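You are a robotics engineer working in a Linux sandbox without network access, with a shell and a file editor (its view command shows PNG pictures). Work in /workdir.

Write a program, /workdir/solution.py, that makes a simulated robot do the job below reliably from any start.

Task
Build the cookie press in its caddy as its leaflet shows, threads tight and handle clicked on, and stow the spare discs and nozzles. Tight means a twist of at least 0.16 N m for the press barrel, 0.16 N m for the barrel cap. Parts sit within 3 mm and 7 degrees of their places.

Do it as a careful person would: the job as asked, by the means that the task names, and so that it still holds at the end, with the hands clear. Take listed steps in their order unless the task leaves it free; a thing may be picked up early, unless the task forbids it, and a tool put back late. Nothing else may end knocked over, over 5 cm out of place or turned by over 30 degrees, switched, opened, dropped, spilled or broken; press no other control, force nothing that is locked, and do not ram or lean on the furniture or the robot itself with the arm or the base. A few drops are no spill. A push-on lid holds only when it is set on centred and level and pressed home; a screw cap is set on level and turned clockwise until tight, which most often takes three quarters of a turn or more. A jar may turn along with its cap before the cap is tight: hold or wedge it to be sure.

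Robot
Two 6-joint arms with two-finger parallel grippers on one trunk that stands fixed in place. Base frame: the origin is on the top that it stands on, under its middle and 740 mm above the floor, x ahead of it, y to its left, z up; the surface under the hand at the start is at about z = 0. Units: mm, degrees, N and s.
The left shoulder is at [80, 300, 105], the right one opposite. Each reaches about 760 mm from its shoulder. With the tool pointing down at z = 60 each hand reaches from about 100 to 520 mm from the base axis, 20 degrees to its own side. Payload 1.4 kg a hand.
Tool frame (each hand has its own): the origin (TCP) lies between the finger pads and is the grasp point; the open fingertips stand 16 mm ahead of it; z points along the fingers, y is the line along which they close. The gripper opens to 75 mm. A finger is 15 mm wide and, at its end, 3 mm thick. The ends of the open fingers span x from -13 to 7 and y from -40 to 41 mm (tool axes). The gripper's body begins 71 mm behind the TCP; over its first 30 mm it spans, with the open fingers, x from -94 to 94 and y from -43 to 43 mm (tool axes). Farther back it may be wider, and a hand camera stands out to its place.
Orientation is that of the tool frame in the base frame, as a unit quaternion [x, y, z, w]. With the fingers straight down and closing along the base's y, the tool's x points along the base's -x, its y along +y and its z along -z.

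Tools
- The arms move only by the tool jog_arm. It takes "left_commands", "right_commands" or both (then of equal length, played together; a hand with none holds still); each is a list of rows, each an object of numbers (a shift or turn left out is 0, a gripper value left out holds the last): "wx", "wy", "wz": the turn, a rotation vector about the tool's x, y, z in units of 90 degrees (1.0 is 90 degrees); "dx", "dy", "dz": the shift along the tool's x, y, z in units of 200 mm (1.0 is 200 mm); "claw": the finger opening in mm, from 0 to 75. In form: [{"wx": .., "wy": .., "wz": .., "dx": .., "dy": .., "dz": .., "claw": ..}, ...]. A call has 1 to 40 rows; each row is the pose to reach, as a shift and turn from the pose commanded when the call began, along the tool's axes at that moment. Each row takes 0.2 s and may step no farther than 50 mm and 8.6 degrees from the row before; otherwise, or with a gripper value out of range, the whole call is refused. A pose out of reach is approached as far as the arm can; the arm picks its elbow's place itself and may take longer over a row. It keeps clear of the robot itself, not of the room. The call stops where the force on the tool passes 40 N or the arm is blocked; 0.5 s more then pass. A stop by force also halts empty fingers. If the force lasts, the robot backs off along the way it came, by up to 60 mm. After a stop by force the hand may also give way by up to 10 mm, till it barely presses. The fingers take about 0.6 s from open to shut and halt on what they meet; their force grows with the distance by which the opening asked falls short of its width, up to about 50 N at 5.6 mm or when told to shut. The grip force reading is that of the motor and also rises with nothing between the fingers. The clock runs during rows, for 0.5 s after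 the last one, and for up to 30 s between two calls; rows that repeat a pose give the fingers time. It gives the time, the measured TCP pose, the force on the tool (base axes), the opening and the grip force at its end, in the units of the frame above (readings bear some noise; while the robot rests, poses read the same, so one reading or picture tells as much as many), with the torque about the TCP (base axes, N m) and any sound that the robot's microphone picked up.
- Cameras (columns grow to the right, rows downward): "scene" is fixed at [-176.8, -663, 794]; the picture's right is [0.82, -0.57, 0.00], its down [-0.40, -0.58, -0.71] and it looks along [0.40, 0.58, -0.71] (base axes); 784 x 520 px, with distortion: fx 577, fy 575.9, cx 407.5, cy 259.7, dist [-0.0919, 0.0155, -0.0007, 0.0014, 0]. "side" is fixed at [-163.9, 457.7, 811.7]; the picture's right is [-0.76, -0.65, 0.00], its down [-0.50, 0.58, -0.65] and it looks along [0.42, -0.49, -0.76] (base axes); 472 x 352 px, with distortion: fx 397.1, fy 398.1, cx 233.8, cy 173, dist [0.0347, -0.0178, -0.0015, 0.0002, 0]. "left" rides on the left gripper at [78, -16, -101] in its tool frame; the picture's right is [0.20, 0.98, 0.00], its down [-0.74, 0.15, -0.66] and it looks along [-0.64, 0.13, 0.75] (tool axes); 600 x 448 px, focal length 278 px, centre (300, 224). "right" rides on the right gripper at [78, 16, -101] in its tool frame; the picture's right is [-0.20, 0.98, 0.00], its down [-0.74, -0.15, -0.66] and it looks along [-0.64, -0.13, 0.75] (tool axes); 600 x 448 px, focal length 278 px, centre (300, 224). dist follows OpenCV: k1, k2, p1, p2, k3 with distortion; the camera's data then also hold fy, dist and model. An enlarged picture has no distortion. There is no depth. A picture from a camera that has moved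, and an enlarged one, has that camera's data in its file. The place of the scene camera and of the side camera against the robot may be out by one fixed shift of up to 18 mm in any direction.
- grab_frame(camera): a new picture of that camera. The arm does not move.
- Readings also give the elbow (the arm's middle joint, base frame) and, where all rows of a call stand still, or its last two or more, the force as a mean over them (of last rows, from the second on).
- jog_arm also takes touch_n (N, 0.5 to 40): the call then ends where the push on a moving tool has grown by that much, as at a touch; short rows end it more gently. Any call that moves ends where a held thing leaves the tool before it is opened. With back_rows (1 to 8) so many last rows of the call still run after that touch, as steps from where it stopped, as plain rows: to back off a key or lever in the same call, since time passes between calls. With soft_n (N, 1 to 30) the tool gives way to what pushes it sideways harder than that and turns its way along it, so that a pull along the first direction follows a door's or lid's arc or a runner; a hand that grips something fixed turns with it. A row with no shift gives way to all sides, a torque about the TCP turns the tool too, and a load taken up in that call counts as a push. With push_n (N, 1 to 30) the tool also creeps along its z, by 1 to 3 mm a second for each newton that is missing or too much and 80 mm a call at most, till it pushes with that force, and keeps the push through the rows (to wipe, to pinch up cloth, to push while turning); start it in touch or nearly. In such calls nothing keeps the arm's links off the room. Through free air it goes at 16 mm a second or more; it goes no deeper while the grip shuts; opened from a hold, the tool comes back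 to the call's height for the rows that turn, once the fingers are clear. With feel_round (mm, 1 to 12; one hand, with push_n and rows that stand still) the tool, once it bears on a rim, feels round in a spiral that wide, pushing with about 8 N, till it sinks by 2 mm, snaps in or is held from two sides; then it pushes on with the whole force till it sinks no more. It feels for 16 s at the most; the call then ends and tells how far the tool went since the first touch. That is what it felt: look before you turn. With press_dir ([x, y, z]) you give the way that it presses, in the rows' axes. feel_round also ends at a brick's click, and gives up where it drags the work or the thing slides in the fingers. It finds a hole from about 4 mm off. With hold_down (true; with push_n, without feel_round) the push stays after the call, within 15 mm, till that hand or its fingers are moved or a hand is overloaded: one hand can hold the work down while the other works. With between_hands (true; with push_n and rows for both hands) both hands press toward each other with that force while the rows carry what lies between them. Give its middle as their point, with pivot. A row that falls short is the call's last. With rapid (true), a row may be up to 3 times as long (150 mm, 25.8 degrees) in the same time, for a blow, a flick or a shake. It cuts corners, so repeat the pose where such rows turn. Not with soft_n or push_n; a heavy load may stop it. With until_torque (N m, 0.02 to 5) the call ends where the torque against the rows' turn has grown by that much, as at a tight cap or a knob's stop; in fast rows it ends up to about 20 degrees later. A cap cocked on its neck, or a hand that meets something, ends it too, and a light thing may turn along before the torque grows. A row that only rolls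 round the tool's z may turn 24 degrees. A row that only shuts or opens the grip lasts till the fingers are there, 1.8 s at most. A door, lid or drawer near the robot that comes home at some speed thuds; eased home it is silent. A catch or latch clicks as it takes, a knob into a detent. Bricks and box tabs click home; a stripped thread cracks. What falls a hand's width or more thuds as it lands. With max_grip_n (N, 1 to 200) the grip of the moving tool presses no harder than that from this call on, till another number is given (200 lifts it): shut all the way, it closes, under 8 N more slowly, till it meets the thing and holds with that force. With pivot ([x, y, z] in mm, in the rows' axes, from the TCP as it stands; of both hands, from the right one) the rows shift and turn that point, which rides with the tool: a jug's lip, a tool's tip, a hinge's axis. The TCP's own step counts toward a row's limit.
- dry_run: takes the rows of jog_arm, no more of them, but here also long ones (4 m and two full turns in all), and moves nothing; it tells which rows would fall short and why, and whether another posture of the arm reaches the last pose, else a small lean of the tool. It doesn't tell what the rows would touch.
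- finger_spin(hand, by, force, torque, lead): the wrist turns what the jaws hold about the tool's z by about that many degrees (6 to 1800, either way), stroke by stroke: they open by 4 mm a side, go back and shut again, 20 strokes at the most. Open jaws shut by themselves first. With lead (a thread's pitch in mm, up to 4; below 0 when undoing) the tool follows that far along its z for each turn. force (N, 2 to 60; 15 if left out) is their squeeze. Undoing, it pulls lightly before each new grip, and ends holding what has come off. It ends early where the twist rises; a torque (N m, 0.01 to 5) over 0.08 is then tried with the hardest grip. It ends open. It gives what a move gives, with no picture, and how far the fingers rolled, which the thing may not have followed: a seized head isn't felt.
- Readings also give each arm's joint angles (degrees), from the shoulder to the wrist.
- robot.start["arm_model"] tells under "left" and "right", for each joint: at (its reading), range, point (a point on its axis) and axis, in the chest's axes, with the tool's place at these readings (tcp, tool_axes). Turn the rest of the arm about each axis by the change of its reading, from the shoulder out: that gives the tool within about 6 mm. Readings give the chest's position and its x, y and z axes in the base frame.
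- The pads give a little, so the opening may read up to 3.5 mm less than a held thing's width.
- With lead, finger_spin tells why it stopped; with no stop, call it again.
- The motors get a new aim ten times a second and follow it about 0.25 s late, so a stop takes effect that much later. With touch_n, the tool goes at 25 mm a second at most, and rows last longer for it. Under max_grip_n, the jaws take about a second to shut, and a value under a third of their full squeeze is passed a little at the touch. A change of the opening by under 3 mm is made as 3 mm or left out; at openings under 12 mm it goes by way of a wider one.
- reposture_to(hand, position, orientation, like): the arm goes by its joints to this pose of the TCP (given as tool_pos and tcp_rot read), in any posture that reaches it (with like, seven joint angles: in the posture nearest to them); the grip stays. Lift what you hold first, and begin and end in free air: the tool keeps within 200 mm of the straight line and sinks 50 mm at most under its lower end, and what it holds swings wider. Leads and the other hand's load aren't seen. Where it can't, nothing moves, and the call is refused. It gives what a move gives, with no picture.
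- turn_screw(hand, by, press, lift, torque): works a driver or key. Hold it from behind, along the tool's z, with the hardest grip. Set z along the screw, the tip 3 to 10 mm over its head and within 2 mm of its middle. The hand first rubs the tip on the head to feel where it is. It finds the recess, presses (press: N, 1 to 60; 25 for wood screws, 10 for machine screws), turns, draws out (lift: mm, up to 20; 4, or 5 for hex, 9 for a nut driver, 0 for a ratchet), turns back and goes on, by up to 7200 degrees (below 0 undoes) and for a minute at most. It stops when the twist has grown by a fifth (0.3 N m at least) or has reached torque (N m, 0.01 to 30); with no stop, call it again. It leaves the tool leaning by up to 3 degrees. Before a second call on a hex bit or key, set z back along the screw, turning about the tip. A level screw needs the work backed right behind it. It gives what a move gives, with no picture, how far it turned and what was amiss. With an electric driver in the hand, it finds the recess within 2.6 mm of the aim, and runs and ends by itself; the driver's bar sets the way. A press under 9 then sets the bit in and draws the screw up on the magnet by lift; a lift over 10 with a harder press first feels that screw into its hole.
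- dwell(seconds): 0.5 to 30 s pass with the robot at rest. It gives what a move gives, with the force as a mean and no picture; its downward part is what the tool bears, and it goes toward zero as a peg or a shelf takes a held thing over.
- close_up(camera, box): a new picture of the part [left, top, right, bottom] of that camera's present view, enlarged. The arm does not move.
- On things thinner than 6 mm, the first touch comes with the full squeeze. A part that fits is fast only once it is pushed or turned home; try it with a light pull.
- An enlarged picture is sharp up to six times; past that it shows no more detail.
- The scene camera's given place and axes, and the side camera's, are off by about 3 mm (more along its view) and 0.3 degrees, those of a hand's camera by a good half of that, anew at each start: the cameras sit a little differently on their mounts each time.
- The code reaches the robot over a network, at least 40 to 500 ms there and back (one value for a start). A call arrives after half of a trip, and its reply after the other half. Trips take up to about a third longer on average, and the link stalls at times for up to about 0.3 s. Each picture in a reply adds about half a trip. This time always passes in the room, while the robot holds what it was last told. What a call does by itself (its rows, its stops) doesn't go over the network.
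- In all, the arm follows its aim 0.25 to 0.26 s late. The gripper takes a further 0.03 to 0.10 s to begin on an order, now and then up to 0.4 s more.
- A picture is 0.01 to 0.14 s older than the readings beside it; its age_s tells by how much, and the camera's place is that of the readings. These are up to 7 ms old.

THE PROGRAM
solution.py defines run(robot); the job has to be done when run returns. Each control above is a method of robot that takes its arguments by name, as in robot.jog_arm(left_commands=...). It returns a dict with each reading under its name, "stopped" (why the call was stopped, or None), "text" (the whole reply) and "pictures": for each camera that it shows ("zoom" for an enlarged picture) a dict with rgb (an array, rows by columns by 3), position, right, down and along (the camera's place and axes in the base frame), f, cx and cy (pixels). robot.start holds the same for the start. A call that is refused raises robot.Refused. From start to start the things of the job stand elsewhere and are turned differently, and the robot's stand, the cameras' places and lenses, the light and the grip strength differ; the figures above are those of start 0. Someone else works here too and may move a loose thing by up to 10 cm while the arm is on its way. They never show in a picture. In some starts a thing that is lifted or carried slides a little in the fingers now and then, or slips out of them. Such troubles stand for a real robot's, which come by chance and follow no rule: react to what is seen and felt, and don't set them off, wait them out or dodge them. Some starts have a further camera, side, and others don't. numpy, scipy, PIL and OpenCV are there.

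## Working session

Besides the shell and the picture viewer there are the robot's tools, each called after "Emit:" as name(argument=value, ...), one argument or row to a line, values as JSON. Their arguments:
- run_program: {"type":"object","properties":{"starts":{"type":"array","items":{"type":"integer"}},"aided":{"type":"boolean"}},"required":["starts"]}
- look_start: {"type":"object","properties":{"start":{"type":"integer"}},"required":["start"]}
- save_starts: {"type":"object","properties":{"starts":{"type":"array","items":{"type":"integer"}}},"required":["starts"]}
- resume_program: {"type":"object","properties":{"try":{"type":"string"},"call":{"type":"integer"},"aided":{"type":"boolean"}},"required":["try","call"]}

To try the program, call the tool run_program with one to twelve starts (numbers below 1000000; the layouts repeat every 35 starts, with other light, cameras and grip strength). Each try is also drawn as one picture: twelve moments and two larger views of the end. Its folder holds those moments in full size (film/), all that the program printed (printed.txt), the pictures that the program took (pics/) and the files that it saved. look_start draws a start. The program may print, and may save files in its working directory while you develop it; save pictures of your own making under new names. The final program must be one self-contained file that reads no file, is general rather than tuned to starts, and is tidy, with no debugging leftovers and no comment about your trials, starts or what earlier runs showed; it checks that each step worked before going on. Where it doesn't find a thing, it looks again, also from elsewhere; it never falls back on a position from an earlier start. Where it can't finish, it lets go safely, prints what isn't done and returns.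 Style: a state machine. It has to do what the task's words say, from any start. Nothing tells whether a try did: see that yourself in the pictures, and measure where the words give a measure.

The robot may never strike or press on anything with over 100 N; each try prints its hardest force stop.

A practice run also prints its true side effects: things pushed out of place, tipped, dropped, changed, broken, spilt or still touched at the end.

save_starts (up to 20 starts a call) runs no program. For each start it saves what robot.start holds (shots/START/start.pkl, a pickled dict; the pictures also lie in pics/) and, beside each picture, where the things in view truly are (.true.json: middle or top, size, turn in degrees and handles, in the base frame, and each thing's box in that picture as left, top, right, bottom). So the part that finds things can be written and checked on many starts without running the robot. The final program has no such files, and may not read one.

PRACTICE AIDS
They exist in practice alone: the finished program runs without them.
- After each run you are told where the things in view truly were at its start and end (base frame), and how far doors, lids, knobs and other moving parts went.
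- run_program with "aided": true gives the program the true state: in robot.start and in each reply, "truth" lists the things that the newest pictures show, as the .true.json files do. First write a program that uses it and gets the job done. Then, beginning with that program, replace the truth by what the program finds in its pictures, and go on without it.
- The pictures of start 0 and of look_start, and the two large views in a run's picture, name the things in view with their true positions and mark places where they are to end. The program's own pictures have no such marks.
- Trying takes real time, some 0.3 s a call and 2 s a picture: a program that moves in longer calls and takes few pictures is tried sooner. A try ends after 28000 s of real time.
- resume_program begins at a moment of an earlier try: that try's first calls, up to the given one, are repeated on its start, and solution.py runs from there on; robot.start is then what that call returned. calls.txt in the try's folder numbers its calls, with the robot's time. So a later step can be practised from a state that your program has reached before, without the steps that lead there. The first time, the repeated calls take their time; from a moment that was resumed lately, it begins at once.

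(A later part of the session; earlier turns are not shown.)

```bash
cd /workdir; cat src/f_plan.py src/g_sight.py
```

```text
# ---------------------------------------------------------------- planning a transfer

Stance = namedtuple('Stance', 'cost place rise')
Transfer = namedtuple('Transfer', 'cost arm grip source target final')


def wide_opening(grip):
    return min(max(grip.width + 24, 40 if grip.width > 5 else 26), 75)


def loose_opening(grip):
    return grip.width + 11


def raised(pose, rise):
    return shift(z=rise) @ pose


def swung(pose, centre, angle):
    """The pose, turned about the vertical through a point."""
    return shift(*centre) @ turn(Z, angle) @ shift(*-centre) @ pose


def likenesses(thing, pose):
    """The poses in which the thing looks and sits the same."""
    poses = pose @ turn(Z, thing.kind.spins)
    return np.concatenate([poses, poses @ FLIP]) if thing.kind.shape.low[Z] < 0 else poses


def stances(world, arm, thing, pose, grips, opening, lift):
    """For each numbered grip the best way to hold the thing at that pose, coming and going straight down and up."""
    places = likenesses(thing, pose)
    obstacles = world.obstacles([thing]) + [(thing.shape, pose)]
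    top = carry(pose, thing.kind.skin)[:, Z].max()
    found = {}
    for number, grip in grips.items():
        tools = places @ grip.pose
        rises = np.maximum(top + 16 - carry(tools, [[-6.5, 0, 16], [7, 0, 16]])[..., Z].min(1), lift)
        angles = arm.solve(raised(tools[:, None], rises[:, None] * [0, 0.3, 0.65, 1]))
        room = joint_room(angles).min(1)
        slant = angle_between(tools[:, :3, Z], np.array([0, 0, -1]))
        able = np.flatnonzero((room > 2) & (slant < 75) & (np.ptp(angles, axis=1).max(1) < 70))
        if not len(able):
            continue
        able = able[::1 + len(able) // 17]
        gap = world.clearance(arm, angles[able].reshape(-1, 6), opening(grip), obstacles).reshape(-1, 4)
        cost = (4 * np.maximum(7 - room[able], 0) + 5 * np.maximum(3 - gap[:, 0], 0) + 0.5 * np.maximum(12 - gap[:, 3], 0)
                + 0.15 * slant[able] + np.abs(angles[able, 0] - [0, 10, 0, 0, 90, 0]) @ [0.03, 0.12, 0, 0, 0.1, 0.04])
        for trouble in arm.troubles:
            cost += 30 * np.exp(-(length(angles[able] - trouble).min(1) / 20) ** 2)
        cost[gap.min(1) < 0] = np.inf
        if np.isfinite(cost.min()):
            best = able[cost.argmin()]
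            found[number] = Stance(cost.min(), places[best], rises[best])
    return found


def swing_range(world, arm, thing, tool, centre, opening):
    """How far the hand can swing either way about the vertical through the centre."""
    turns = np.arange(-100, 101, 5)
    angles = arm.solve(swung(tool, centre, turns))
    free = joint_room(angles) > 4
    free[free] = world.clearance(arm, angles[free], opening, world.obstacles([thing])) > 0 if free.any() else []
    return turns[(turns < 0) & ~free].max(initial=-105) + 5, turns[(turns > 0) & ~free].min(initial=105) - 5


def free_spots(world, thing, near):
    """Open places on the table, those on the way between the near points first."""
    others = world.obstacles([thing])
    ys = [pose[Y, 3] for _, pose in world.obstacles()]
    spots = grid(np.arange(130, 480, 35.0), np.arange(min(ys) - 40, max(ys) + 40, 35.0), [8.0])
    gap = np.min([world.furniture.distance(spots + [0, 0, 25]) - 25]
                 + [shape.distance(carry(invert(pose), spots)) for shape, pose in others], 0) - thing.shape.high[X]
    reach = np.min([np.abs(length(spots[:, :2] - [60, arm.side * 300]) - 300) for arm in world.arms], 0)
    cost = sum(length(spots - point) for point in near) + 5 * np.maximum(80 - gap, 0) + reach
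    return spots[gap > 30][np.argsort(cost[gap > 30])]


def stops_for(world, thing, goal):
    """Poses on the table where the thing could be set down on its way: upright first, then lying too."""
    spots = free_spots(world, thing, [thing.middle, goal[:3, 3]])
    upright, *lying = thing.kind.rests
    for spot in spots[:12]:
        yield shift(*spot[:2]) @ upright
    for number, spot in enumerate(spots[:90:2]):
        for rest in [upright] + lying:
            pose = turn(Z, 137.0 * number) @ rest
            pose = shift(*spot[:2] - carry(pose, [thing.shape.middle])[0, :2]) @ pose
            skin = carry(pose, thing.kind.skin)
            if all(shape.distance(carry(invert(at), skin)).min() > 25 for shape, at in world.obstacles([thing])):
                yield pose


def plan_transfer(world, thing, step, goal, held=None):
    """The next move of the thing: to its goal, or to a stop where it can be taken anew.

    For a thing in a hand, held is the grip that the hand has on it.
    """
    grips = dict(enumerate(thing.kind.grips + ([held] if held else [])))

    def holds(pose, some, opening, rise):
        return {(arm, number): stance for arm in world.arms
                for number, stance in stances(world, arm, thing, pose, some, opening, rise).items()}

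    if held:
        sources = {(thing.base, len(grips) - 1): Stance(0.0, thing.pose, 0.0)}
    else:
        sources = holds(thing.pose, grips, wide_opening, max(step.lift, 40) if thing.root.name == 'caddy' else 40)
    fitting = {number: grip for number, grip in grips.items() if step.leans[0] <= grip.lean <= step.leans[1]}
    onward = {}
    for (arm, number), stance in holds(goal, fitting, loose_opening, step.lift).items():
        grip = grips[number]
        cost = stance.cost + grip.cost + step.awkwardness(world, arm, thing, stance.place @ grip.pose, grip)
        if np.isfinite(cost):
            onward[arm, number] = cost, stance, True
    stops, poses, best, patience = [], stops_for(world, thing, goal), None, 8
    while sources and onward and patience:
        for stop in stops + stops:
            rest = min([stance.cost + onward[hold][0] for hold, stance in stop.items()
                        if hold in onward and grips[hold[1]] is not held], default=np.inf)
            for hold, stance in stop.items():
                cost = stance.cost + grips[hold[1]].cost + 50 + rest
                if cost < onward.get(hold, [np.inf])[0]:
                    onward[hold] = cost, stance, False
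        best = min((Transfer(stance.cost + onward[hold][0], hold[0], grips[hold[1]], stance, *onward[hold][1:])
                    for hold, stance in sources.items() if hold in onward), key=lambda plan: plan.cost, default=None)
        pose = next(poses, None)
        if pose is None or (best and best.final and best.cost < 90):
            break
        stops.append(holds(pose, grips, wide_opening, 40))
        patience -= best is not None
    return best


# ---------------------------------------------------------------- looking about

RESTING = (12, 12, 1.5, 0.5, 0.5, 10)
UNCALIBRATED = (15, 15, 15, 4, 4, 5)
PEERING = 12.0


def relocate(shape, pose, view, scene, reach=20.0, turns=(0,), leeway=RESTING):
    """Fits a thing that should rest about at that pose."""
    middle, count = carry(pose, [shape.middle])[0], 1 if shape.reach > 90 else 4
    starts = [found for angle in turns for found in slide(shape, swung(pose, middle, angle), view, scene, reach, count)]
    fits = []
    for best in peaks(np.array([score for score, _ in starts]), np.array([start[:3, 3] for _, start in starts]), 2, count):
        start = starts[best][1]
        ray = carry(start, [shape.middle])[0] - view.eye
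        if ray[Z] < -0.3 * length(ray):
            start = shift(*ray * (pose[Z, 3] - start[Z, 3]) / ray[Z]) @ start
        fits.append(align(shape, start, [view], scene, raised(start, pose[Z, 3] - start[Z, 3]), leeway))
    return max(fits, key=lambda fit: fit.match)


def slid_fit(shape, pose, pads, views, scene, leeway):
    """The best fit of a held thing that may have swung round the pads and slid between them."""
    def pinched(tried):
        return shape.distance(carry(invert(tried), [pads[:3, 3]]))[0] < 5

    def shown(tried):
        return len(outline(shape, tried, views[0], scene)[0])

    poses = [pads @ turn(Y, angle) @ invert(pads) @ pose @ shift(z=along)
             for angle, along in grid(np.arange(-84, 85, 6), np.arange(-72, 73, 12))]
    enough = 0.45 * shown(pose)
    starts = [slide(shape, tried, views[0], scene, 10)[0] for tried in poses if pinched(tried) and shown(tried) > enough]
    fits = [Fit(pose, 0.0, None)]
    for _, start in sorted(starts, key=lambda found: -found[0])[:5]:
        prior = shift(*-pads[:3, Y] * ((start - pose)[:3, 3] @ pads[:3, Y])) @ start
        fits.append(align(shape, start, views, scene, prior, np.maximum(leeway, (8, 0, 8, 0, 8, 0)), pads[:3, :3]))
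    return max(fits, key=lambda fit: fit.match * pinched(fit.pose))


def levelled(seen, rest):
    """The rest pose, moved over the table to where the thing is seen."""
    spin = (seen[:3, :3] @ rest[:3, :3].T)[:2, :2]
    pose = turn(Z, np.degrees(np.arctan2(spin[1, 0] - spin[0, 1], np.trace(spin)))) @ rest
    pose[:2, 3] = seen[:2, 3]
    return pose


def aslant(sights, axis):
    """1 for sights at 45 degrees to the axis; 0 for those along it or across it."""
    return np.abs(np.sin(2 * np.radians(angle_between(sights, axis))))


class Lookout:
    """Postures from which an arm's camera can look at the table."""

    def __init__(self, world, arm):
        self.world, self.arm, self.visited = world, arm, []
        angles = world.random.uniform([-115, -45, 45, 35, 40, -100], [115, 50, 140, 83, 140, 100], (14000, 6))
        tools = chain(arm.side, angles)[:, 5]
        self.angles = angles[(tools[:, Z, 3] > 110) & (tools[:, Z, 3] < 400) & (tools[:, Z, Z] < -0.35)]
        self.view = Overview(arm.picture, arm.lens, [(fingers_shape(PEERING), np.eye(4))], np.zeros((0, 3)), np.zeros(0))

    def sharpness(self, points, angles=None):
        """For each posture and point: 0 if the point is out of sight, and nearer 1 the better it is seen."""
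        angles = self.angles if angles is None else angles
        if len(angles) > 200:
            return np.vstack([self.sharpness(points, some) for some in np.array_split(angles, len(angles) // 150)])
        tools = self.arm.tool(angles)
        pixels = self.view.project(carry(invert(tools), points))
        sight = points - (tools @ self.arm.lens)[:, None, :3, 3]
        steep = -sight[..., Z] / length(sight)
        shown = self.view.holds(pixels, 25) & self.view.shows(pixels)
        return (shown * np.clip(2.5 * steep - 0.4, 0, 1) * np.minimum(300 / length(sight), 1)).astype(np.float32)

    def novelty(self):
        """Nearer 1 the more a posture differs from those visited lately."""
        visited = np.reshape(self.visited[-8:], (-1, 6))
        return length((self.angles[:, None] - visited) * [1, 1, 1, 1, 1, 0.5]).min(1, initial=70) / 70

    def go(self, merit):
        """Moves to the best posture that can be reached; tells whether there was one."""
        arm, world = self.arm, self.world
        merit = merit - 1e-4 * merit.max() * length((self.angles - arm.angles) * World.JOINT_LEVERS)
        for batch in np.array_split(np.argsort(-merit), len(merit) // 200)[:15]:
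            batch = batch[merit[batch] > 0]
            if not len(batch):
                break
            for best in batch[world.clearance(arm, self.angles[batch], 75, world.obstacles()) > 12][:3]:
                try:
                    world.travel(arm, self.angles[best], None if arm.load else PEERING)
                except NoWay:
                    continue
                self.visited.append(self.angles[best])
                return True
        return False

    def sights(self, points, angles):
        return unit((self.arm.tool(angles) @ self.arm.lens)[..., :3, 3] - points.mean(0))

    def faces(self, points, axis):
        """Whether the camera has a good view of the points already, aslant to the axis."""
        angles = self.arm.angles[None]
        return self.sharpness(points, angles).mean() > 0.3 and aslant(self.sights(points, angles), axis)[0] > 0.45

    def face(self, points, axes=()):
        """Moves to a new view of the points, aslant to the axes and past an arm that holds something."""
        merit, sights = self.sharpness(points).mean(1) * self.novelty(), self.sights(points, self.angles)
        for axis in axes:
            merit *= 0.1 + aslant(sights, axis)
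        for other in self.world.arms:
            if other.load and other is not self.arm:
                balls = other.body(other.links(other.angles), other.opening) - points.mean(0)
                beside = np.sqrt(np.maximum(length(balls) ** 2 - np.maximum(sights @ balls.T, 0) ** 2, 0))
                merit *= np.clip((beside - other.spheres[:, 4])[:, other.spheres[:, 4] > 10].min(1) / 25, 0.02, 1)
        return self.go(merit)


class Survey:
    """Looks over the table with the hands' cameras, to find things and to chart what else stands there."""

    PLACES = grid(np.arange(-20, 660, 35.0), np.arange(-900, 720, 35.0), [0.0])

    def __init__(self, world):
        self.world, self.views, self.stand = world, [], [(stand_shape(), np.eye(4))]
        self.lookouts = {arm: Lookout(world, arm) for arm in world.arms}

    def overview(self, arm):
        picture, pose = arm.photo()
        balls, radii = [], []
        for other in self.world.arms:
            big = (other.spheres[:, 4] > 10) & ((other.spheres[:, 0] < 5) | (other is not arm))
            balls.append(other.body(other.links(other.angles), other.opening)[big])
            radii.append(other.spheres[big, 4] + 5)
        hand = [arm.fingers()] + [(thing.shape, thing.pose) for thing in self.world.riders(arm)]
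        return Overview(picture, pose, hand, np.vstack(balls), np.concatenate(radii))

    def tour(self, interest, stops):
        """Goes to the lookouts that show most of the places of interest, and yields each arm and its view."""
        prospects = {arm: np.minimum(lookout.sharpness(self.PLACES), 0.6) for arm, lookout in self.lookouts.items()}
        seen = np.zeros(len(self.PLACES))
        for _ in range(stops):
            gains = {arm: np.maximum(prospect - seen, 0) @ interest * np.minimum(2 * self.lookouts[arm].novelty(), 1)
                     for arm, prospect in prospects.items()}
            able = (arm for arm in sorted(gains, key=lambda arm: -gains[arm].max())
                    if gains[arm].max() > 0.012 * interest.sum() and self.lookouts[arm].go(gains[arm]))
            arm = next(able, None)
            if arm is None:
                return
            view = self.overview(arm)
            yield arm, view
            sharp = self.lookouts[arm].sharpness(self.PLACES, arm.angles[None])[0]
            seen = np.maximum(seen, sharp * view.shows(view.project(self.PLACES)))

    def nearness(self, points, reach):
        return np.exp(-(length(self.PLACES[:, None, :2] - np.array(points)[:, :2]).min(1) / reach) ** 2)

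    def search(self, wanted, interest, stops, leeway=RESTING):
        for arm, view in self.tour(interest, stops):
            self.views.append(view)
            for name in dict.fromkeys(thing.name for thing in wanted if not thing.known):
                self.spot(arm, view, [thing for thing in wanted if thing.name == name and not thing.known], leeway)
            view.slopes.clear()
            if all(thing.known for thing in wanted):
                return

    def spot(self, arm, view, missing, leeway):
        """Looks closely at the likeliest places for missing things of one kind."""
        world, kind, shape = self.world, missing[0].kind, self.world.whole(missing[0])
        view.explain(world.shapes() + self.stand)
        pitch = np.clip(np.median(shape.high - shape.low) / 10, 3, 10)
        table = grid(np.arange(-50, 660, pitch), np.arange(-950, 750, pitch), [0.0])
        table[:, Z] = world.ground(table)
        near_solid, candidates = grown(view.solid, 3), []
        for rest in kind.rests:
            middles = table + [0, 0, carry(rest, [shape.middle])[0, Z]]
            pixels = view.project(middles)
            spots = table[view.shows(pixels) & view.pick(near_solid, pixels) & (length(middles - view.eye) < 620)]
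            period = 360 / len(kind.spins) if rest is kind.rests[0] else 360
            scores, poses = view.sweep(shape, rest, spots, np.arange(0, period, np.clip(800 / shape.reach, 6, 20)))
            candidates += [(scores[best], poses[best], period) for best in peaks(scores, spots, 0.5 * shape.reach + 15, 5)
                           if scores[best] > np.interp(shape.reach, [30, 100], [0.25, 0.13])]
        for score, guess, period in sorted(candidates, key=lambda found: -found[0])[:len(missing) + 1]:
            middle = carry(guess, [shape.middle])[0]
            if not missing or any(length(thing.middle - middle) < 28 for thing in world.things if thing.standing):
                continue
            close = arm.look(box_corners(shape, guess, 15 + 0.15 * shape.reach), 4)
            fit = max((relocate(shape, swung(guess, middle, angle), close, world.scene(), 10 + 0.1 * shape.reach,
                                (-5, 0, 5) if period > 15 else (0,), leeway) for angle in np.arange(0, period, 180)), key=lambda fit: fit.match)
            trace('spot', missing[0], close, shape, fit, score=score)
            if fit.match > kind.sure_match:
                missing.pop().put(levelled(fit.pose, guess))

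    def chart(self, near=(), stops=0):
        """Brings the furniture up to date, and looks again at what is in doubt near some points."""
        world = self.world
        for view in self.views:
            view.explain(world.shapes() + self.stand)
            world.furniture.carve(view)
        self.views = []
        world.furniture.build([(thing.shape, thing.pose) for thing in world.things if thing.standing])
        if stops:
            doubt = world.furniture.distance(self.PLACES + [0, 0, 70]) < 25
            self.views = [view for _, view in self.tour(self.nearness(near, 130) * doubt, stops)]
            self.chart()


class Calibration:
    """A Kalman filter over both arms' errors and the caddy's place, fed with views of the caddy."""

    def __init__(self, arms, caddy):
        self.arms, self.caddy = arms, caddy
        self.spread = np.diag(np.r_[ERROR_SPREAD, ERROR_SPREAD, 20, 20, 5] ** 2)

    def forget_caddy(self):
        self.spread[-3:] = self.spread[:, -3:] = 0
        self.spread[-3:, -3:] = np.diag([60, 60, 20]) ** 2

    def update(self, arm, view, fit):
        in_camera = invert(view.pose) @ fit.pose
        size = len(ERROR_GUESS)
        first = size * self.arms.index(arm)
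        used = np.r_[first:first + size, -3:0]

        def caddy_pose(step):
            return nudge(self.caddy.pose, np.r_[step[-3:-1], 0, 0, 0, step[-1]])

        def miss(step):
            return twist_between(caddy_pose(step), arm.tool(errors=arm.errors + step[first:first + size]) @ arm.lens @ in_camera)

        step = np.zeros(len(self.spread))
        for _ in range(2):
            now, slopes = miss(step), np.zeros((6, len(step)))
            slopes[:, used] = np.transpose([(miss(step + 0.01 * way) - now) * 100 for way in np.eye(len(step))[used]])
            by_joints = slopes[:, first:first + 6] * [0.1, 0.04, 0.04, 0.08, 0.1, 0.1]
            noise = 4 * fit.spread + by_joints @ by_joints.T + np.diag([0.3, 0.3, 0.3, 0.05, 0.05, 0.05]) ** 2
            weight = invert(slopes @ self.spread @ slopes.T + noise)
            surprise = slopes @ step - now
            gain = self.spread @ slopes.T @ weight
            step = gain @ surprise
        if surprise @ weight @ surprise > 40:
            return False
        self.spread = self.spread - gain @ slopes @ self.spread
        self.caddy.put(caddy_pose(step))
        for other, change in zip(self.arms, step[:-3].reshape(2, -1)):
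            other.errors = other.errors + change
        return True
```

```bash
cd /workdir; cat src/d_arm.py; cat dev/trace.py dev/ck.py; cat dev/lg.sh; cat /tmp/ed.py
```

```text
# ---------------------------------------------------------------- an arm and its model

UPPER_ARM, FOREARM, FOREARM_BEND, WRIST = 264.0, 252.24, 13.76, 74.0
FLANGE = shift(44, 0, 166)
FOOT_BOX = (36, 100, 50)
JOINT_LOW = np.array([-148, -88, 2, -88, 2, -118.0])
JOINT_HIGH = np.array([173, 118, 175, 88, 178, 118.0])
JOINT_STIFFNESS = np.array([80, 80, 80, 10, 10, 10.0])
REST = np.array([0, -30, 85, 80, 90, 0.0])
LINK_MASSES = ((1, 1.24, (0, 0, 132)), (2, 0.85, (-30, 0, 122)), (3, 0.46, (0, 0, 37)), (4, 0.35, (0, 0, 5)),
               (5, 0.7, (-39, 0, -96)))

# What the readings don't know: joint offsets, joint give under weight (degrees per N m),
# and a twist each at the arm's foot and at its tool.
ERROR_GUESS = np.r_[np.zeros(6), 0, 0.05, 0.05, 0.5, 1.4, 0, 0, 0, 0, 0, -1.43, 0, np.zeros(6)]
ERROR_SPREAD = np.r_[1.5, 1.5, 1.5, 3, 3, 3, 1e-3, 0.03, 0.05, 0.25, 0.6, 1e-3,
                     3, 3, 1.5, 0.3, 0.3, 1e-3, 2, 2, 3, 0.3, 0.3, 1e-3]


def chain(side, angles):
    """The frames of the six links, the last being the tool's."""
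    q = np.moveaxis(np.asarray(angles, float), -1, 0)
    links = [shift(60, side * 300, 104.8) @ turn(Z, -side * q[0]) @ shift(20)]
    links.append(links[-1] @ turn(Y, q[1]))
    links.append(links[-1] @ shift(z=UPPER_ARM) @ turn(Y, q[2]))
    links.append(links[-1] @ shift(*turn(Y, -FOREARM_BEND)[:3, 2] * FOREARM) @ turn(Y, q[3]))
    links.append(links[-1] @ shift(z=WRIST) @ turn(X, -side * (q[4] - 90)))
    links.append(links[-1] @ turn(Z, -side * q[5]) @ FLANGE)
    return np.stack(links, -3)


def unchain(side, tool):
    """The joint angles for poses of the tool; NaN where a pose is out of reach."""
    wrist = (tool @ invert(FLANGE))[..., :3, 3] - [60, side * 300, 104.8]
    swing = heading(wrist)
    local = turn(Z, -swing) @ tool
    pitch = wrap(np.degrees(np.arctan2(local[..., 0, 2], local[..., 2, 2])) - 120) + 120
    lean = -np.degrees(np.arcsin(np.clip(local[..., 1, 2], -1, 1)))
    roll = heading((turn(X, -lean) @ turn(Y, -pitch) @ local)[..., 0])
    out = length(wrist[..., :2]) - 20 - WRIST * np.sin(np.radians(pitch))
    up = wrist[..., 2] - WRIST * np.cos(np.radians(pitch))
    cosine = (out ** 2 + up ** 2 - UPPER_ARM ** 2 - FOREARM ** 2) / (2 * UPPER_ARM * FOREARM)
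    bend = np.arccos(np.where(np.abs(cosine) <= 1, cosine, np.nan))
    shoulder = np.degrees(np.arctan2(out, up) - np.arctan2(FOREARM * np.sin(bend), UPPER_ARM + FOREARM * cosine))
    elbow = np.degrees(bend) + FOREARM_BEND
    return np.stack([-side * swing, shoulder, elbow, pitch - shoulder - elbow, 90 - side * lean, -side * roll], -1)


def joint_axes(side, links):
    """A point on each joint's axis and the axis itself."""
    points = links[..., :3, 3][..., [0, 1, 2, 3, 4, 4], :]
    points[..., 0, :] = 60, side * 300, 0
    axes = [-side * links[..., 0, :3, 2], *(links[..., i, :3, 1] for i in (1, 2, 3)),
            -side * links[..., 4, :3, 0], -side * links[..., 5, :3, 2]]
    return points, np.stack(axes, -2)


def weight_torques(side, angles):
    links = chain(side, angles)
    points, axes = joint_axes(side, links)
    torques = np.zeros(np.shape(angles))
    for link, mass, centre in LINK_MASSES:
        lever = carry(links[..., link, :, :], [centre]) - points
        torques += (np.cross(lever, [0, 0, -9.81e-3 * mass]) * axes).sum(-1) * (np.arange(6) <= link)
    return torques


def joint_room(angles):
    """Degrees to the nearest joint limit; negative for angles that can't be had."""
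    return np.nan_to_num(np.minimum(angles - JOINT_LOW, JOINT_HIGH - angles).min(-1), nan=-99)


def sphere_table(side):
    """Rows of (link, x, y, z, radius, margin, jaw); jaw tells which way a sphere goes as the fingers open."""
    rows = [(0, -20, 0, z, 48, 10, 0) for z in (-85, -45)] + [(0, -5, 0, 0, 52, 10, 0)]
    rows += [(1, 0, 0, z, 36, 15, 0) for z in range(50, 240, 36)] + [(2, -15, 0, 5, 54, 15, 0)]
    rows += [(2, -60, 0, z, 36, 15, 0) for z in range(25, 246, 44)]
    rows += [(3, 0, 0, 10, 42, 12, 0), (3, -45, 0, 50, 44, 12, 0), (4, 0, 0, 5, 40, 12, 0)]
    rows += [(5, -44, 0, z, 36, 10, 0) for z in (-140, -110)]
    rows += [(5, x, y, -80, 20, 6, 0) for x in (-76, -44, -12) for y in (-28, 0, 28)]
    rows += [(5, x, -0.2 * side * x, 0.3 * x - 140, 12, 8, 0) for x in (0, 20, 40, 60)]
    rows += [(5, 82, -16 * side, -107, 23, 8, 0)]
    for z, back, radius, count, margin in ((14.5, -6.5, 1.5, 3, 0.5), (8, -12, 1.8, 4, 1), (0, -18, 2.3, 4, 1.5),
                                           (-10, -26, 3.3, 4, 2), (-21, -37, 5.5, 4, 2), (-34, -49, 8, 4, 3),
                                           (-48, -66, 11, 4, 3), (-61, -92, 13, 4, 4)):
        rows += [(5, x, jaw * radius, z, radius, margin, jaw)
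                 for x in np.linspace(back + radius, 7 - radius, count) for jaw in (1, -1)]
    return np.array(rows, float)


class Setback(Exception):
    """A step did not work out; the job thinks again."""


def read_pose(reading, name):
    return frame(Rotation.from_quat(reading[name + '_tcp_rot']).as_matrix(), reading[name + '_tool_pos'])


def camera_pose(picture):
    return frame(np.array([picture['right'], picture['down'], picture['along']]).T, picture['position'])


def zoom_box(view, points, most=5.0):
    """The part of a view, as close_up takes it, that holds these points."""
    pixels = np.clip(view.project(points), 0, view.size)
    low, high = pixels.min(0), pixels.max(0)
    half = view.size / 2 * np.clip(((high - low) / view.size).max(), 1 / most, 1)
    middle = np.clip((low + high) / 2, half, view.size - half)
    return np.r_[middle - half, middle + half].tolist()


class Arm:
    """One arm. Joint angles are those that it reads; poses are where the tool truly is."""

    def __init__(self, robot, name, side):
        self.robot, self.name, self.side = robot, name, side
        self.errors = ERROR_GUESS.copy()
        self.spheres = sphere_table(side)
        self.load, self.in_step, self.troubles, self.sounds = None, False, [], ''
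        self.take(robot.start)
        self.goal = self.aim = self.angles
        self.picture = robot.start['pictures'][name]
        self.mount = invert(read_pose(robot.start, name)) @ camera_pose(self.picture)
        fingers = align(fingers_shape(self.opening), np.eye(4), [View(self.picture, self.mount)], [], np.eye(4),
                        (2, 2, 2, 0.15, 0.15, 0.15), widths=(6, 4, 2.5, 1.5, 1))
        self.lens = invert(fingers.pose) @ self.mount if fingers.match > 0.5 else self.mount

    def take(self, reading):
        self.angles = unchain(self.side, read_pose(reading, self.name))
        self.opening = reading[self.name + '_opening']
        self.sounds += str(reading.get('heard') or '')
        self.reading = reading

    def slack(self, angles, errors):
        return errors[:6] + errors[6:12] * weight_torques(self.side, angles)

    def ends(self, errors):
        foot = shift(60, self.side * 300)
        return nudge(foot, errors[12:18]) @ invert(foot), nudge(np.eye(4), errors[18:])

    def links(self, angles, errors=None):
        errors = self.errors if errors is None else errors
        foot, tip = self.ends(errors)
        links = foot @ chain(self.side, angles + self.slack(angles, errors))
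        links[..., 5, :, :] = links[..., 5, :, :] @ tip
        return links

    def tool(self, angles=None, errors=None):
        return self.links(self.angles if angles is None else angles, errors)[..., 5, :, :]

    def solve(self, tool):
        foot, tip = self.ends(self.errors)
        true = unchain(self.side, invert(foot) @ tool @ invert(tip))
        return true - self.slack(true - self.slack(true, self.errors), self.errors)

    def body(self, links, opening):
        """The middles of the spheres that make up the arm."""
        local = self.spheres[:, 1:4] + self.spheres[:, 6:] * [0, opening / 2, 0]
        return np.concatenate([carry(links[..., i, :, :], local[self.spheres[:, 0] == i]) for i in range(6)], -2)

    def photo(self, points=None, most=5.0):
        """A new picture of the hand's camera, enlarged on the points if there are any, and the camera's pose."""
        if points is None:
            picture = self.robot.grab_frame(camera=self.name)['pictures'][self.name]
        else:
            box = zoom_box(View(self.picture, self.tool() @ self.lens), points, most)
            picture = self.robot.close_up(camera=self.name, box=box)['pictures']['zoom']
        self.angles = unchain(self.side, camera_pose(picture) @ invert(self.mount))
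        return picture, self.tool() @ self.lens

    def look(self, points, most=5.0):
        return View(*self.photo(points, most))

    def fingers(self):
        return fingers_shape(self.opening), self.tool()

    def get_in_step(self):
        """Makes the commanded pose known again, as a stopped call leaves it open."""
        pose = chain(self.side, self.angles)[5]
        try:
            self.take(self.robot.reposture_to(hand=self.name, position=pose[:3, 3].tolist(),
                                              orientation=Rotation.from_matrix(pose[:3, :3]).as_quat().tolist()))
        except self.robot.Refused:
            return
        self.goal = self.aim = unchain(self.side, pose)
        self.in_step = True

    def send(self, path, claw=None, **options):
        """Commands the joint angles row by row; tells whether they all ran."""
        path = np.vstack([np.linspace(start, end, 2 + int(self.strides(start, end, 48, 8.4)))[1:]
                          for start, end in zip([self.aim, *path], path)])
        for first in range(0, len(path), 40):
            part = path[first:first + 40]
            steps = invert(chain(self.side, self.aim)[5]) @ chain(self.side, part)[:, 5]
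            rows = [dict(zip(('dx', 'dy', 'dz', 'wx', 'wy', 'wz'),
                             (twist_between(np.eye(4), step) / np.repeat([200, 90], 3)).tolist())) for step in steps]
            if claw is not None:
                rows = [dict(row, claw=float(claw)) for row in rows]
            self.take(self.robot.jog_arm(**{self.name + '_commands': rows}, **options))
            self.aim = part[-1]
            if self.reading['stopped'] or any('out of reach' in key for key in self.reading):
                self.goal = self.aim = self.angles
                self.in_step = False
                return False
        return True

    def strides(self, start, end, pace, swivel):
        """How many rows a straight joint move takes, if the tool may shift and turn that much in each."""
        tools = chain(self.side, np.linspace(start, end, 13))[:, 5]
        steps = invert(tools[:-1]) @ tools[1:]
        turns = np.degrees(Rotation.from_matrix(steps[:, :3, :3]).magnitude())
        return 12 * max(length(steps[:, :3, 3]).max() / pace, turns.max() / swivel)

    def paced(self, corners, pace):
        """Rows along straight joint moves through the corners, easing in and out of each."""
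        rows = []
        for start, end in zip(corners, corners[1:]):
            share = np.linspace(0, 1, 2 + int(1.3 * self.strides(start, end, pace, 8)))[1:]
            rows += list(start + (end - start) * (share - 0.04 * np.sin(2 * np.pi * share))[:, None])
        return rows

    def follow(self, corners, claw=None):
        pace = 30 if self.load else 45
        if not self.send(self.paced([self.aim] + list(corners), pace) + [corners[-1]] * 2, claw):
            raise Setback(f'the {self.name} arm was stopped on its way')
        self.goal = self.aim

    def glide(self, tool, pace=12.0):
        """Moves the tool straight to a pose, keeping the lead that the command has over the goal."""
        start = self.tool(self.goal)
        twist = twist_between(start, tool)
        count = int(np.ceil(max(length(twist[:3]) / pace, length(twist[3:]) / 5, 1)))
        self.pass_through([nudge(start, twist * k / count) for k in range(1, count + 1)])

    def stir(self, tool, radius=3.5):
        """Circles out from a pose and back in, so that a part that has caught on a rim slips in."""
        share = np.linspace(0, 1, 25)
        offsets = radius * np.sin(np.pi * share)[:, None] * turn(Z, 1080 * share)[:, :3, X]
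        self.pass_through(shift(*offsets.T) @ tool)

    def pass_through(self, tools):
        path = self.solve(np.array([*tools, tools[-1]]))
        if joint_room(path).min() < -4:
            raise Setback(f'the {self.name} arm cannot reach there')
        path = self.within_limits(path)
        if not self.send(self.within_limits(path + self.aim - self.goal)):
            raise Setback(f'the {self.name} arm was stopped')
        self.goal = path[-1]

    def within_limits(self, angles):
        return np.clip(angles, JOINT_LOW + 0.1, JOINT_HIGH - 0.1)

    def settle(self, tool, pace=12.0, weights=(1, 1, 0.5, 1.5, 1.5, 1.5), within=0.7):
        """Glides to a pose in free air, then leads the command until the readings agree with it."""
        self.glide(tool, pace)
        for _ in range(3):
            here = self.tool()
            miss = twist_between(here, tool)
            if length(miss * weights) < within:
                break
            lead = self.solve(nudge(here, 0.9 * miss * np.sign(weights))) - self.angles
            aim = self.goal + np.clip(self.aim + lead - self.goal, -1.5, 1.5)
            if not self.send(self.within_limits([aim, aim])):
                raise Setback(f'the {self.name} arm was stopped')

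    def lead_for(self, force):
        """How far the command must lead the soft joints for the tool to push with that force."""
        links = chain(self.side, self.angles)
        points, axes = joint_axes(self.side, links)
        return np.degrees((axes * np.cross((links[5, :3, 3] - points) / 1000, force)).sum(1) / JOINT_STIFFNESS)

    def set_jaws(self, opening, rows=4, **options):
        if not self.send([self.aim] * rows, opening, **options):
            raise Setback(f'the {self.name} hand met something as its fingers moved')



import time
from PIL import Image
np.set_printoptions(suppress=True,linewidth=200,precision=1)
NAMES={'cookie press caddy':'caddy','six-sided foot ring':'ring','plunger':'plunger','icing nozzle':'nozzle','press barrel':'barrel','barrel cap':'cap','plunger handle':'handle','disc drainer':'drainer',**{c+' pattern disc':c for c in('red',*SLOTS)}}
class T: n=0; log=None; robot=None; job=None; C=None; t0=time.time(); saved=0
def say(*a):
    print(T.robot.n,*a,file=T.log,flush=True)
def shot(tag,v,sh,pose,scene):
    im=(255*(np.clip(v.rgb,0,255)/255)**0.7).astype(np.uint8)
    P,n,e=outline(sh,pose,v,scene)
    if len(P):
        uv,n=v.trace(pose,P,n)
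        for p,ok in zip(uv,nearest_edges(v,uv,n,e,0.8)[1]>0.5): cv2.circle(im,tuple((p*8).round().astype(int)),8,(0,255,0) if ok else (255,0,255),-1,cv2.LINE_AA,3)
    cv2.putText(im,f'{T.n} {tag}',(5,18),0,0.6,(0,0,255),2); Image.fromarray(im).save(f'd{T.n:03d}.jpg',quality=85); T.n+=1
def versus(thing,pose):
    tr=getattr(T.robot,'truth',None) or []; job=T.job
    for t in tr:
        if NAMES.get(t['name'])=='caddy': T.C=shift(*t['centre'][:2])@turn(Z,t['yaw'])
    if T.C is None or not job.caddy.known: return ''
    D=job.caddy.pose@invert(T.C); m=carry(pose,[thing.shape.middle])[0]
    c=[(m-carry(D,[t['centre']])[0],t) for t in tr if NAMES.get(t['name'])==thing.name]
    if not c: return 'no truth'
    d,t=min(c,key=lambda x:length(x[0])); return f"err {d} tilt {t['tilt']} incaddy {carry(invert(T.C),[t['centre']])[0]}"
def dump(kind,thing,v,fit,k):
    job=T.job; pic=dict(T.robot.zoom); pic['rgb']=cv2.imencode('.png',pic['rgb'])[1]
    arm=min(job.arms,key=lambda a:length((a.tool()@a.lens)[:3,3]-v.eye))
    pickle.dump(dict(kind=kind,name=thing.name,pic=pic,cam=v.pose,fit=tuple(fit),tool=arm.tool(),opening=arm.opening,truth=T.robot.truth,C=T.C,seat=k.get('seat'),
      things=[(t.name,t.pose if t.known else None,t is thing,t.base.name if t.base else None) for t in job.world.things]),open(f'd{T.n:03d}.pkl','wb'))
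def trace(kind,*a,**k):
    if kind=='state':
        job,state=a; T.job=job; say('==',state.__name__,job.step.name,f"t={(T.robot.last or T.robot.start).get('time_s')} real={time.time()-T.t0:.0f}")
        if state.__name__=='approach': p=job.plan; say('   plan',job.thing.name,p.arm.name,'lean',p.grip.lean,'final' if p.final else f'stop {p.target.place[:3,3]}',round(p.cost),'from',p.source.place[:3,3])
        if state.__name__ in('choose','take_stock') and T.robot.n>T.saved and KEEP: T.saved=T.robot.n; slim(job); save_state(job,T.robot,state.__name__+'_'+job.step.name)
    elif kind=='trouble':
        if not isinstance(a[0],Setback): import traceback; say('!! EXC',traceback.format_exc())
    elif kind=='grasp':
        job=a[0]; say('   grasp',job.arm.opening,twist_between(job.tool,job.arm.tool()))
    elif kind=='down':
        job=a[0]; say('   down',a[1],twist_between(job.tool,job.arm.tool()),np.array(job.arm.reading[job.arm.name+'_ft_force']),job.arm.reading.get('heard') or '')
    elif kind=='stroke':
        job=a[0]; say('   stroke',np.round(a[1:]),'z',round(job.height(),1),'Tz',round(job.arm.reading[job.arm.name+'_torque'][2],2),(job.arm.reading['stopped'] or '')[-30:],job.arm.reading.get('heard') or '')
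    else:
        thing,v,sh,fit=a; job=T.job; scene=k.get('scene') or job.world.scene([thing])
        extra=f"score {k['score']:.2f} at {fit.pose[:3,3]}" if 'score' in k else f"off {twist_between(k['seat'],fit.pose)}" if 'seat' in k else f"moved {twist_between(thing.pose,fit.pose)[:3 if kind=='approach' else 6]}"
        say(f'   [{T.n}]',kind,thing.name,f'm={fit.match:.2f}',extra,versus(thing,fit.pose) if thing.name not in('caddy','drainer') else ''); dump(kind,thing,v,fit,k); shot(kind+' '+thing.name,v,sh,fit.pose,scene)
_print=print
def print(*a,**k):
    if 'file' not in k and T.log:
        say('!!',*a)
        if str(a[0]).startswith('CHECK'): return
        r=T.robot.last or {}
        if r.get('stopped'): say('!! stopped:',r['stopped'],r.get('heard'))
        for key in r:
            if 'out of reach' in key: say('!! short:',str(r[key])[:160])
    _print(*a,**k)
def slim(job):
    for L in job.survey.lookouts.values():
        for k in('rgb','tones','hues','lattice_rays'): L.view.__dict__.pop(k,None)
    F=job.world.furniture; F.field=np.minimum(F.field,150)
KEEP=True; RESUME=None; UNTIL=None
def run(robot):
    T.robot=robot=Counting(robot); T.log=open('log.txt','w'); say('clock',time.strftime('%H:%M:%S'))
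    if RESUME:
        job=load_state(RESUME,robot); T.saved=robot.n; state=getattr(job,RESUME.split('ck_')[1].split('_',1)[1].rstrip('*').rsplit('_',1)[0])
    else: job=Job(robot); state=job.wake
    if UNTIL: UNTIL(job)
    try: job.run(state); job.report()
    except Exception:
        import traceback; say(traceback.format_exc()); raise
    import resource; say('clock',time.strftime('%H:%M:%S'),'rss',resource.getrusage(resource.RUSAGE_SELF).ru_maxrss//1000)
import pickle, io, glob
class Counting:
    def __init__(s,robot,n=0): s._r=robot; s.n=n; s.start=robot.start; s.Refused=robot.Refused; s.last=None
    def __getattr__(s,k):
        f=getattr(s._r,k)
        def g(**kw):
            s.n+=1; s.last=f(**kw)
            if 'zoom' in (s.last.get('pictures') or {}): s.zoom=s.last['pictures']['zoom']; s.truth=s.last.get('truth')
            return s.last
        return g
def _ids():
    d={id(k):('kind',n) for n,k in KINDS.items()}; d.update({id(k.shape):('shape',n) for n,k in KINDS.items()}); return d
def save_state(obj,robot,tag):
    ids=_ids()
    class Pk(pickle.Pickler):
        def persistent_id(s,o):
            if isinstance(o,Counting): return ('robot',0)
            if isinstance(o,type) and globals().get(o.__name__) is o and o.__module__==Arm.__module__: return ('cls',o.__name__)
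            if isinstance(o,np.ndarray) and o.dtype==np.float32 and o.ndim==2 and o.shape[1]==3 and len(o)>100000: return ('places',0)
            return ids.get(id(o))
    import gzip
    with gzip.open(f'ck_{robot.n}_{tag}.pkl','wb',compresslevel=1) as f: Pk(f).dump(obj)
    print('CHECKPOINT',tag,'call',robot.n)
def load_state(path,robot):
    class Un(pickle.Unpickler):
        def persistent_load(s,p):
            if p[0]=='places': return Furniture().places
            return robot if p[0]=='robot' else globals()[p[1]] if p[0]=='cls' else KINDS[p[1]] if p[0]=='kind' else KINDS[p[1]].shape
    import gzip
    path=glob.glob(path)[0]
    if robot is not None: robot.n=int(path.split('ck_')[1].split('_')[0])
    return Un(gzip.open(path,'rb')).load()
#!/bin/bash
# lg.sh run from to [width] : compact log
grep -v -E 'spot|calibrate|CHECKP|== (choose|release|grasp|check|insert|bring|approach|recover|stroke|swing_back|start_screwing|fasten)|refit caddy m=0.[5-9]' /workdir/runs/$1/log.txt | awk -v f=${2:-0} -v t=${3:-99999} '$1>=f && $1<=t' | sed 's/  */ /g; s/\[ /[/g; s/ t=[^ ]* real=[0-9]*//; s/-0\.\([] ]\)/0\1/g; s/\.\([] ]\)/\1/g; s/Setback: //' | uniq | cut -c1-${4:-140}
def sub(path,a,b,count=1):
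    p='/workdir/'+path; s=open(p).read()
    assert s.count(a)>=1, (path,'missing',a[:60])
    assert count==0 or s.count(a)==count, (path,'count',s.count(a),a[:60])
    open(p,'w').write(s.replace(a,b))
```

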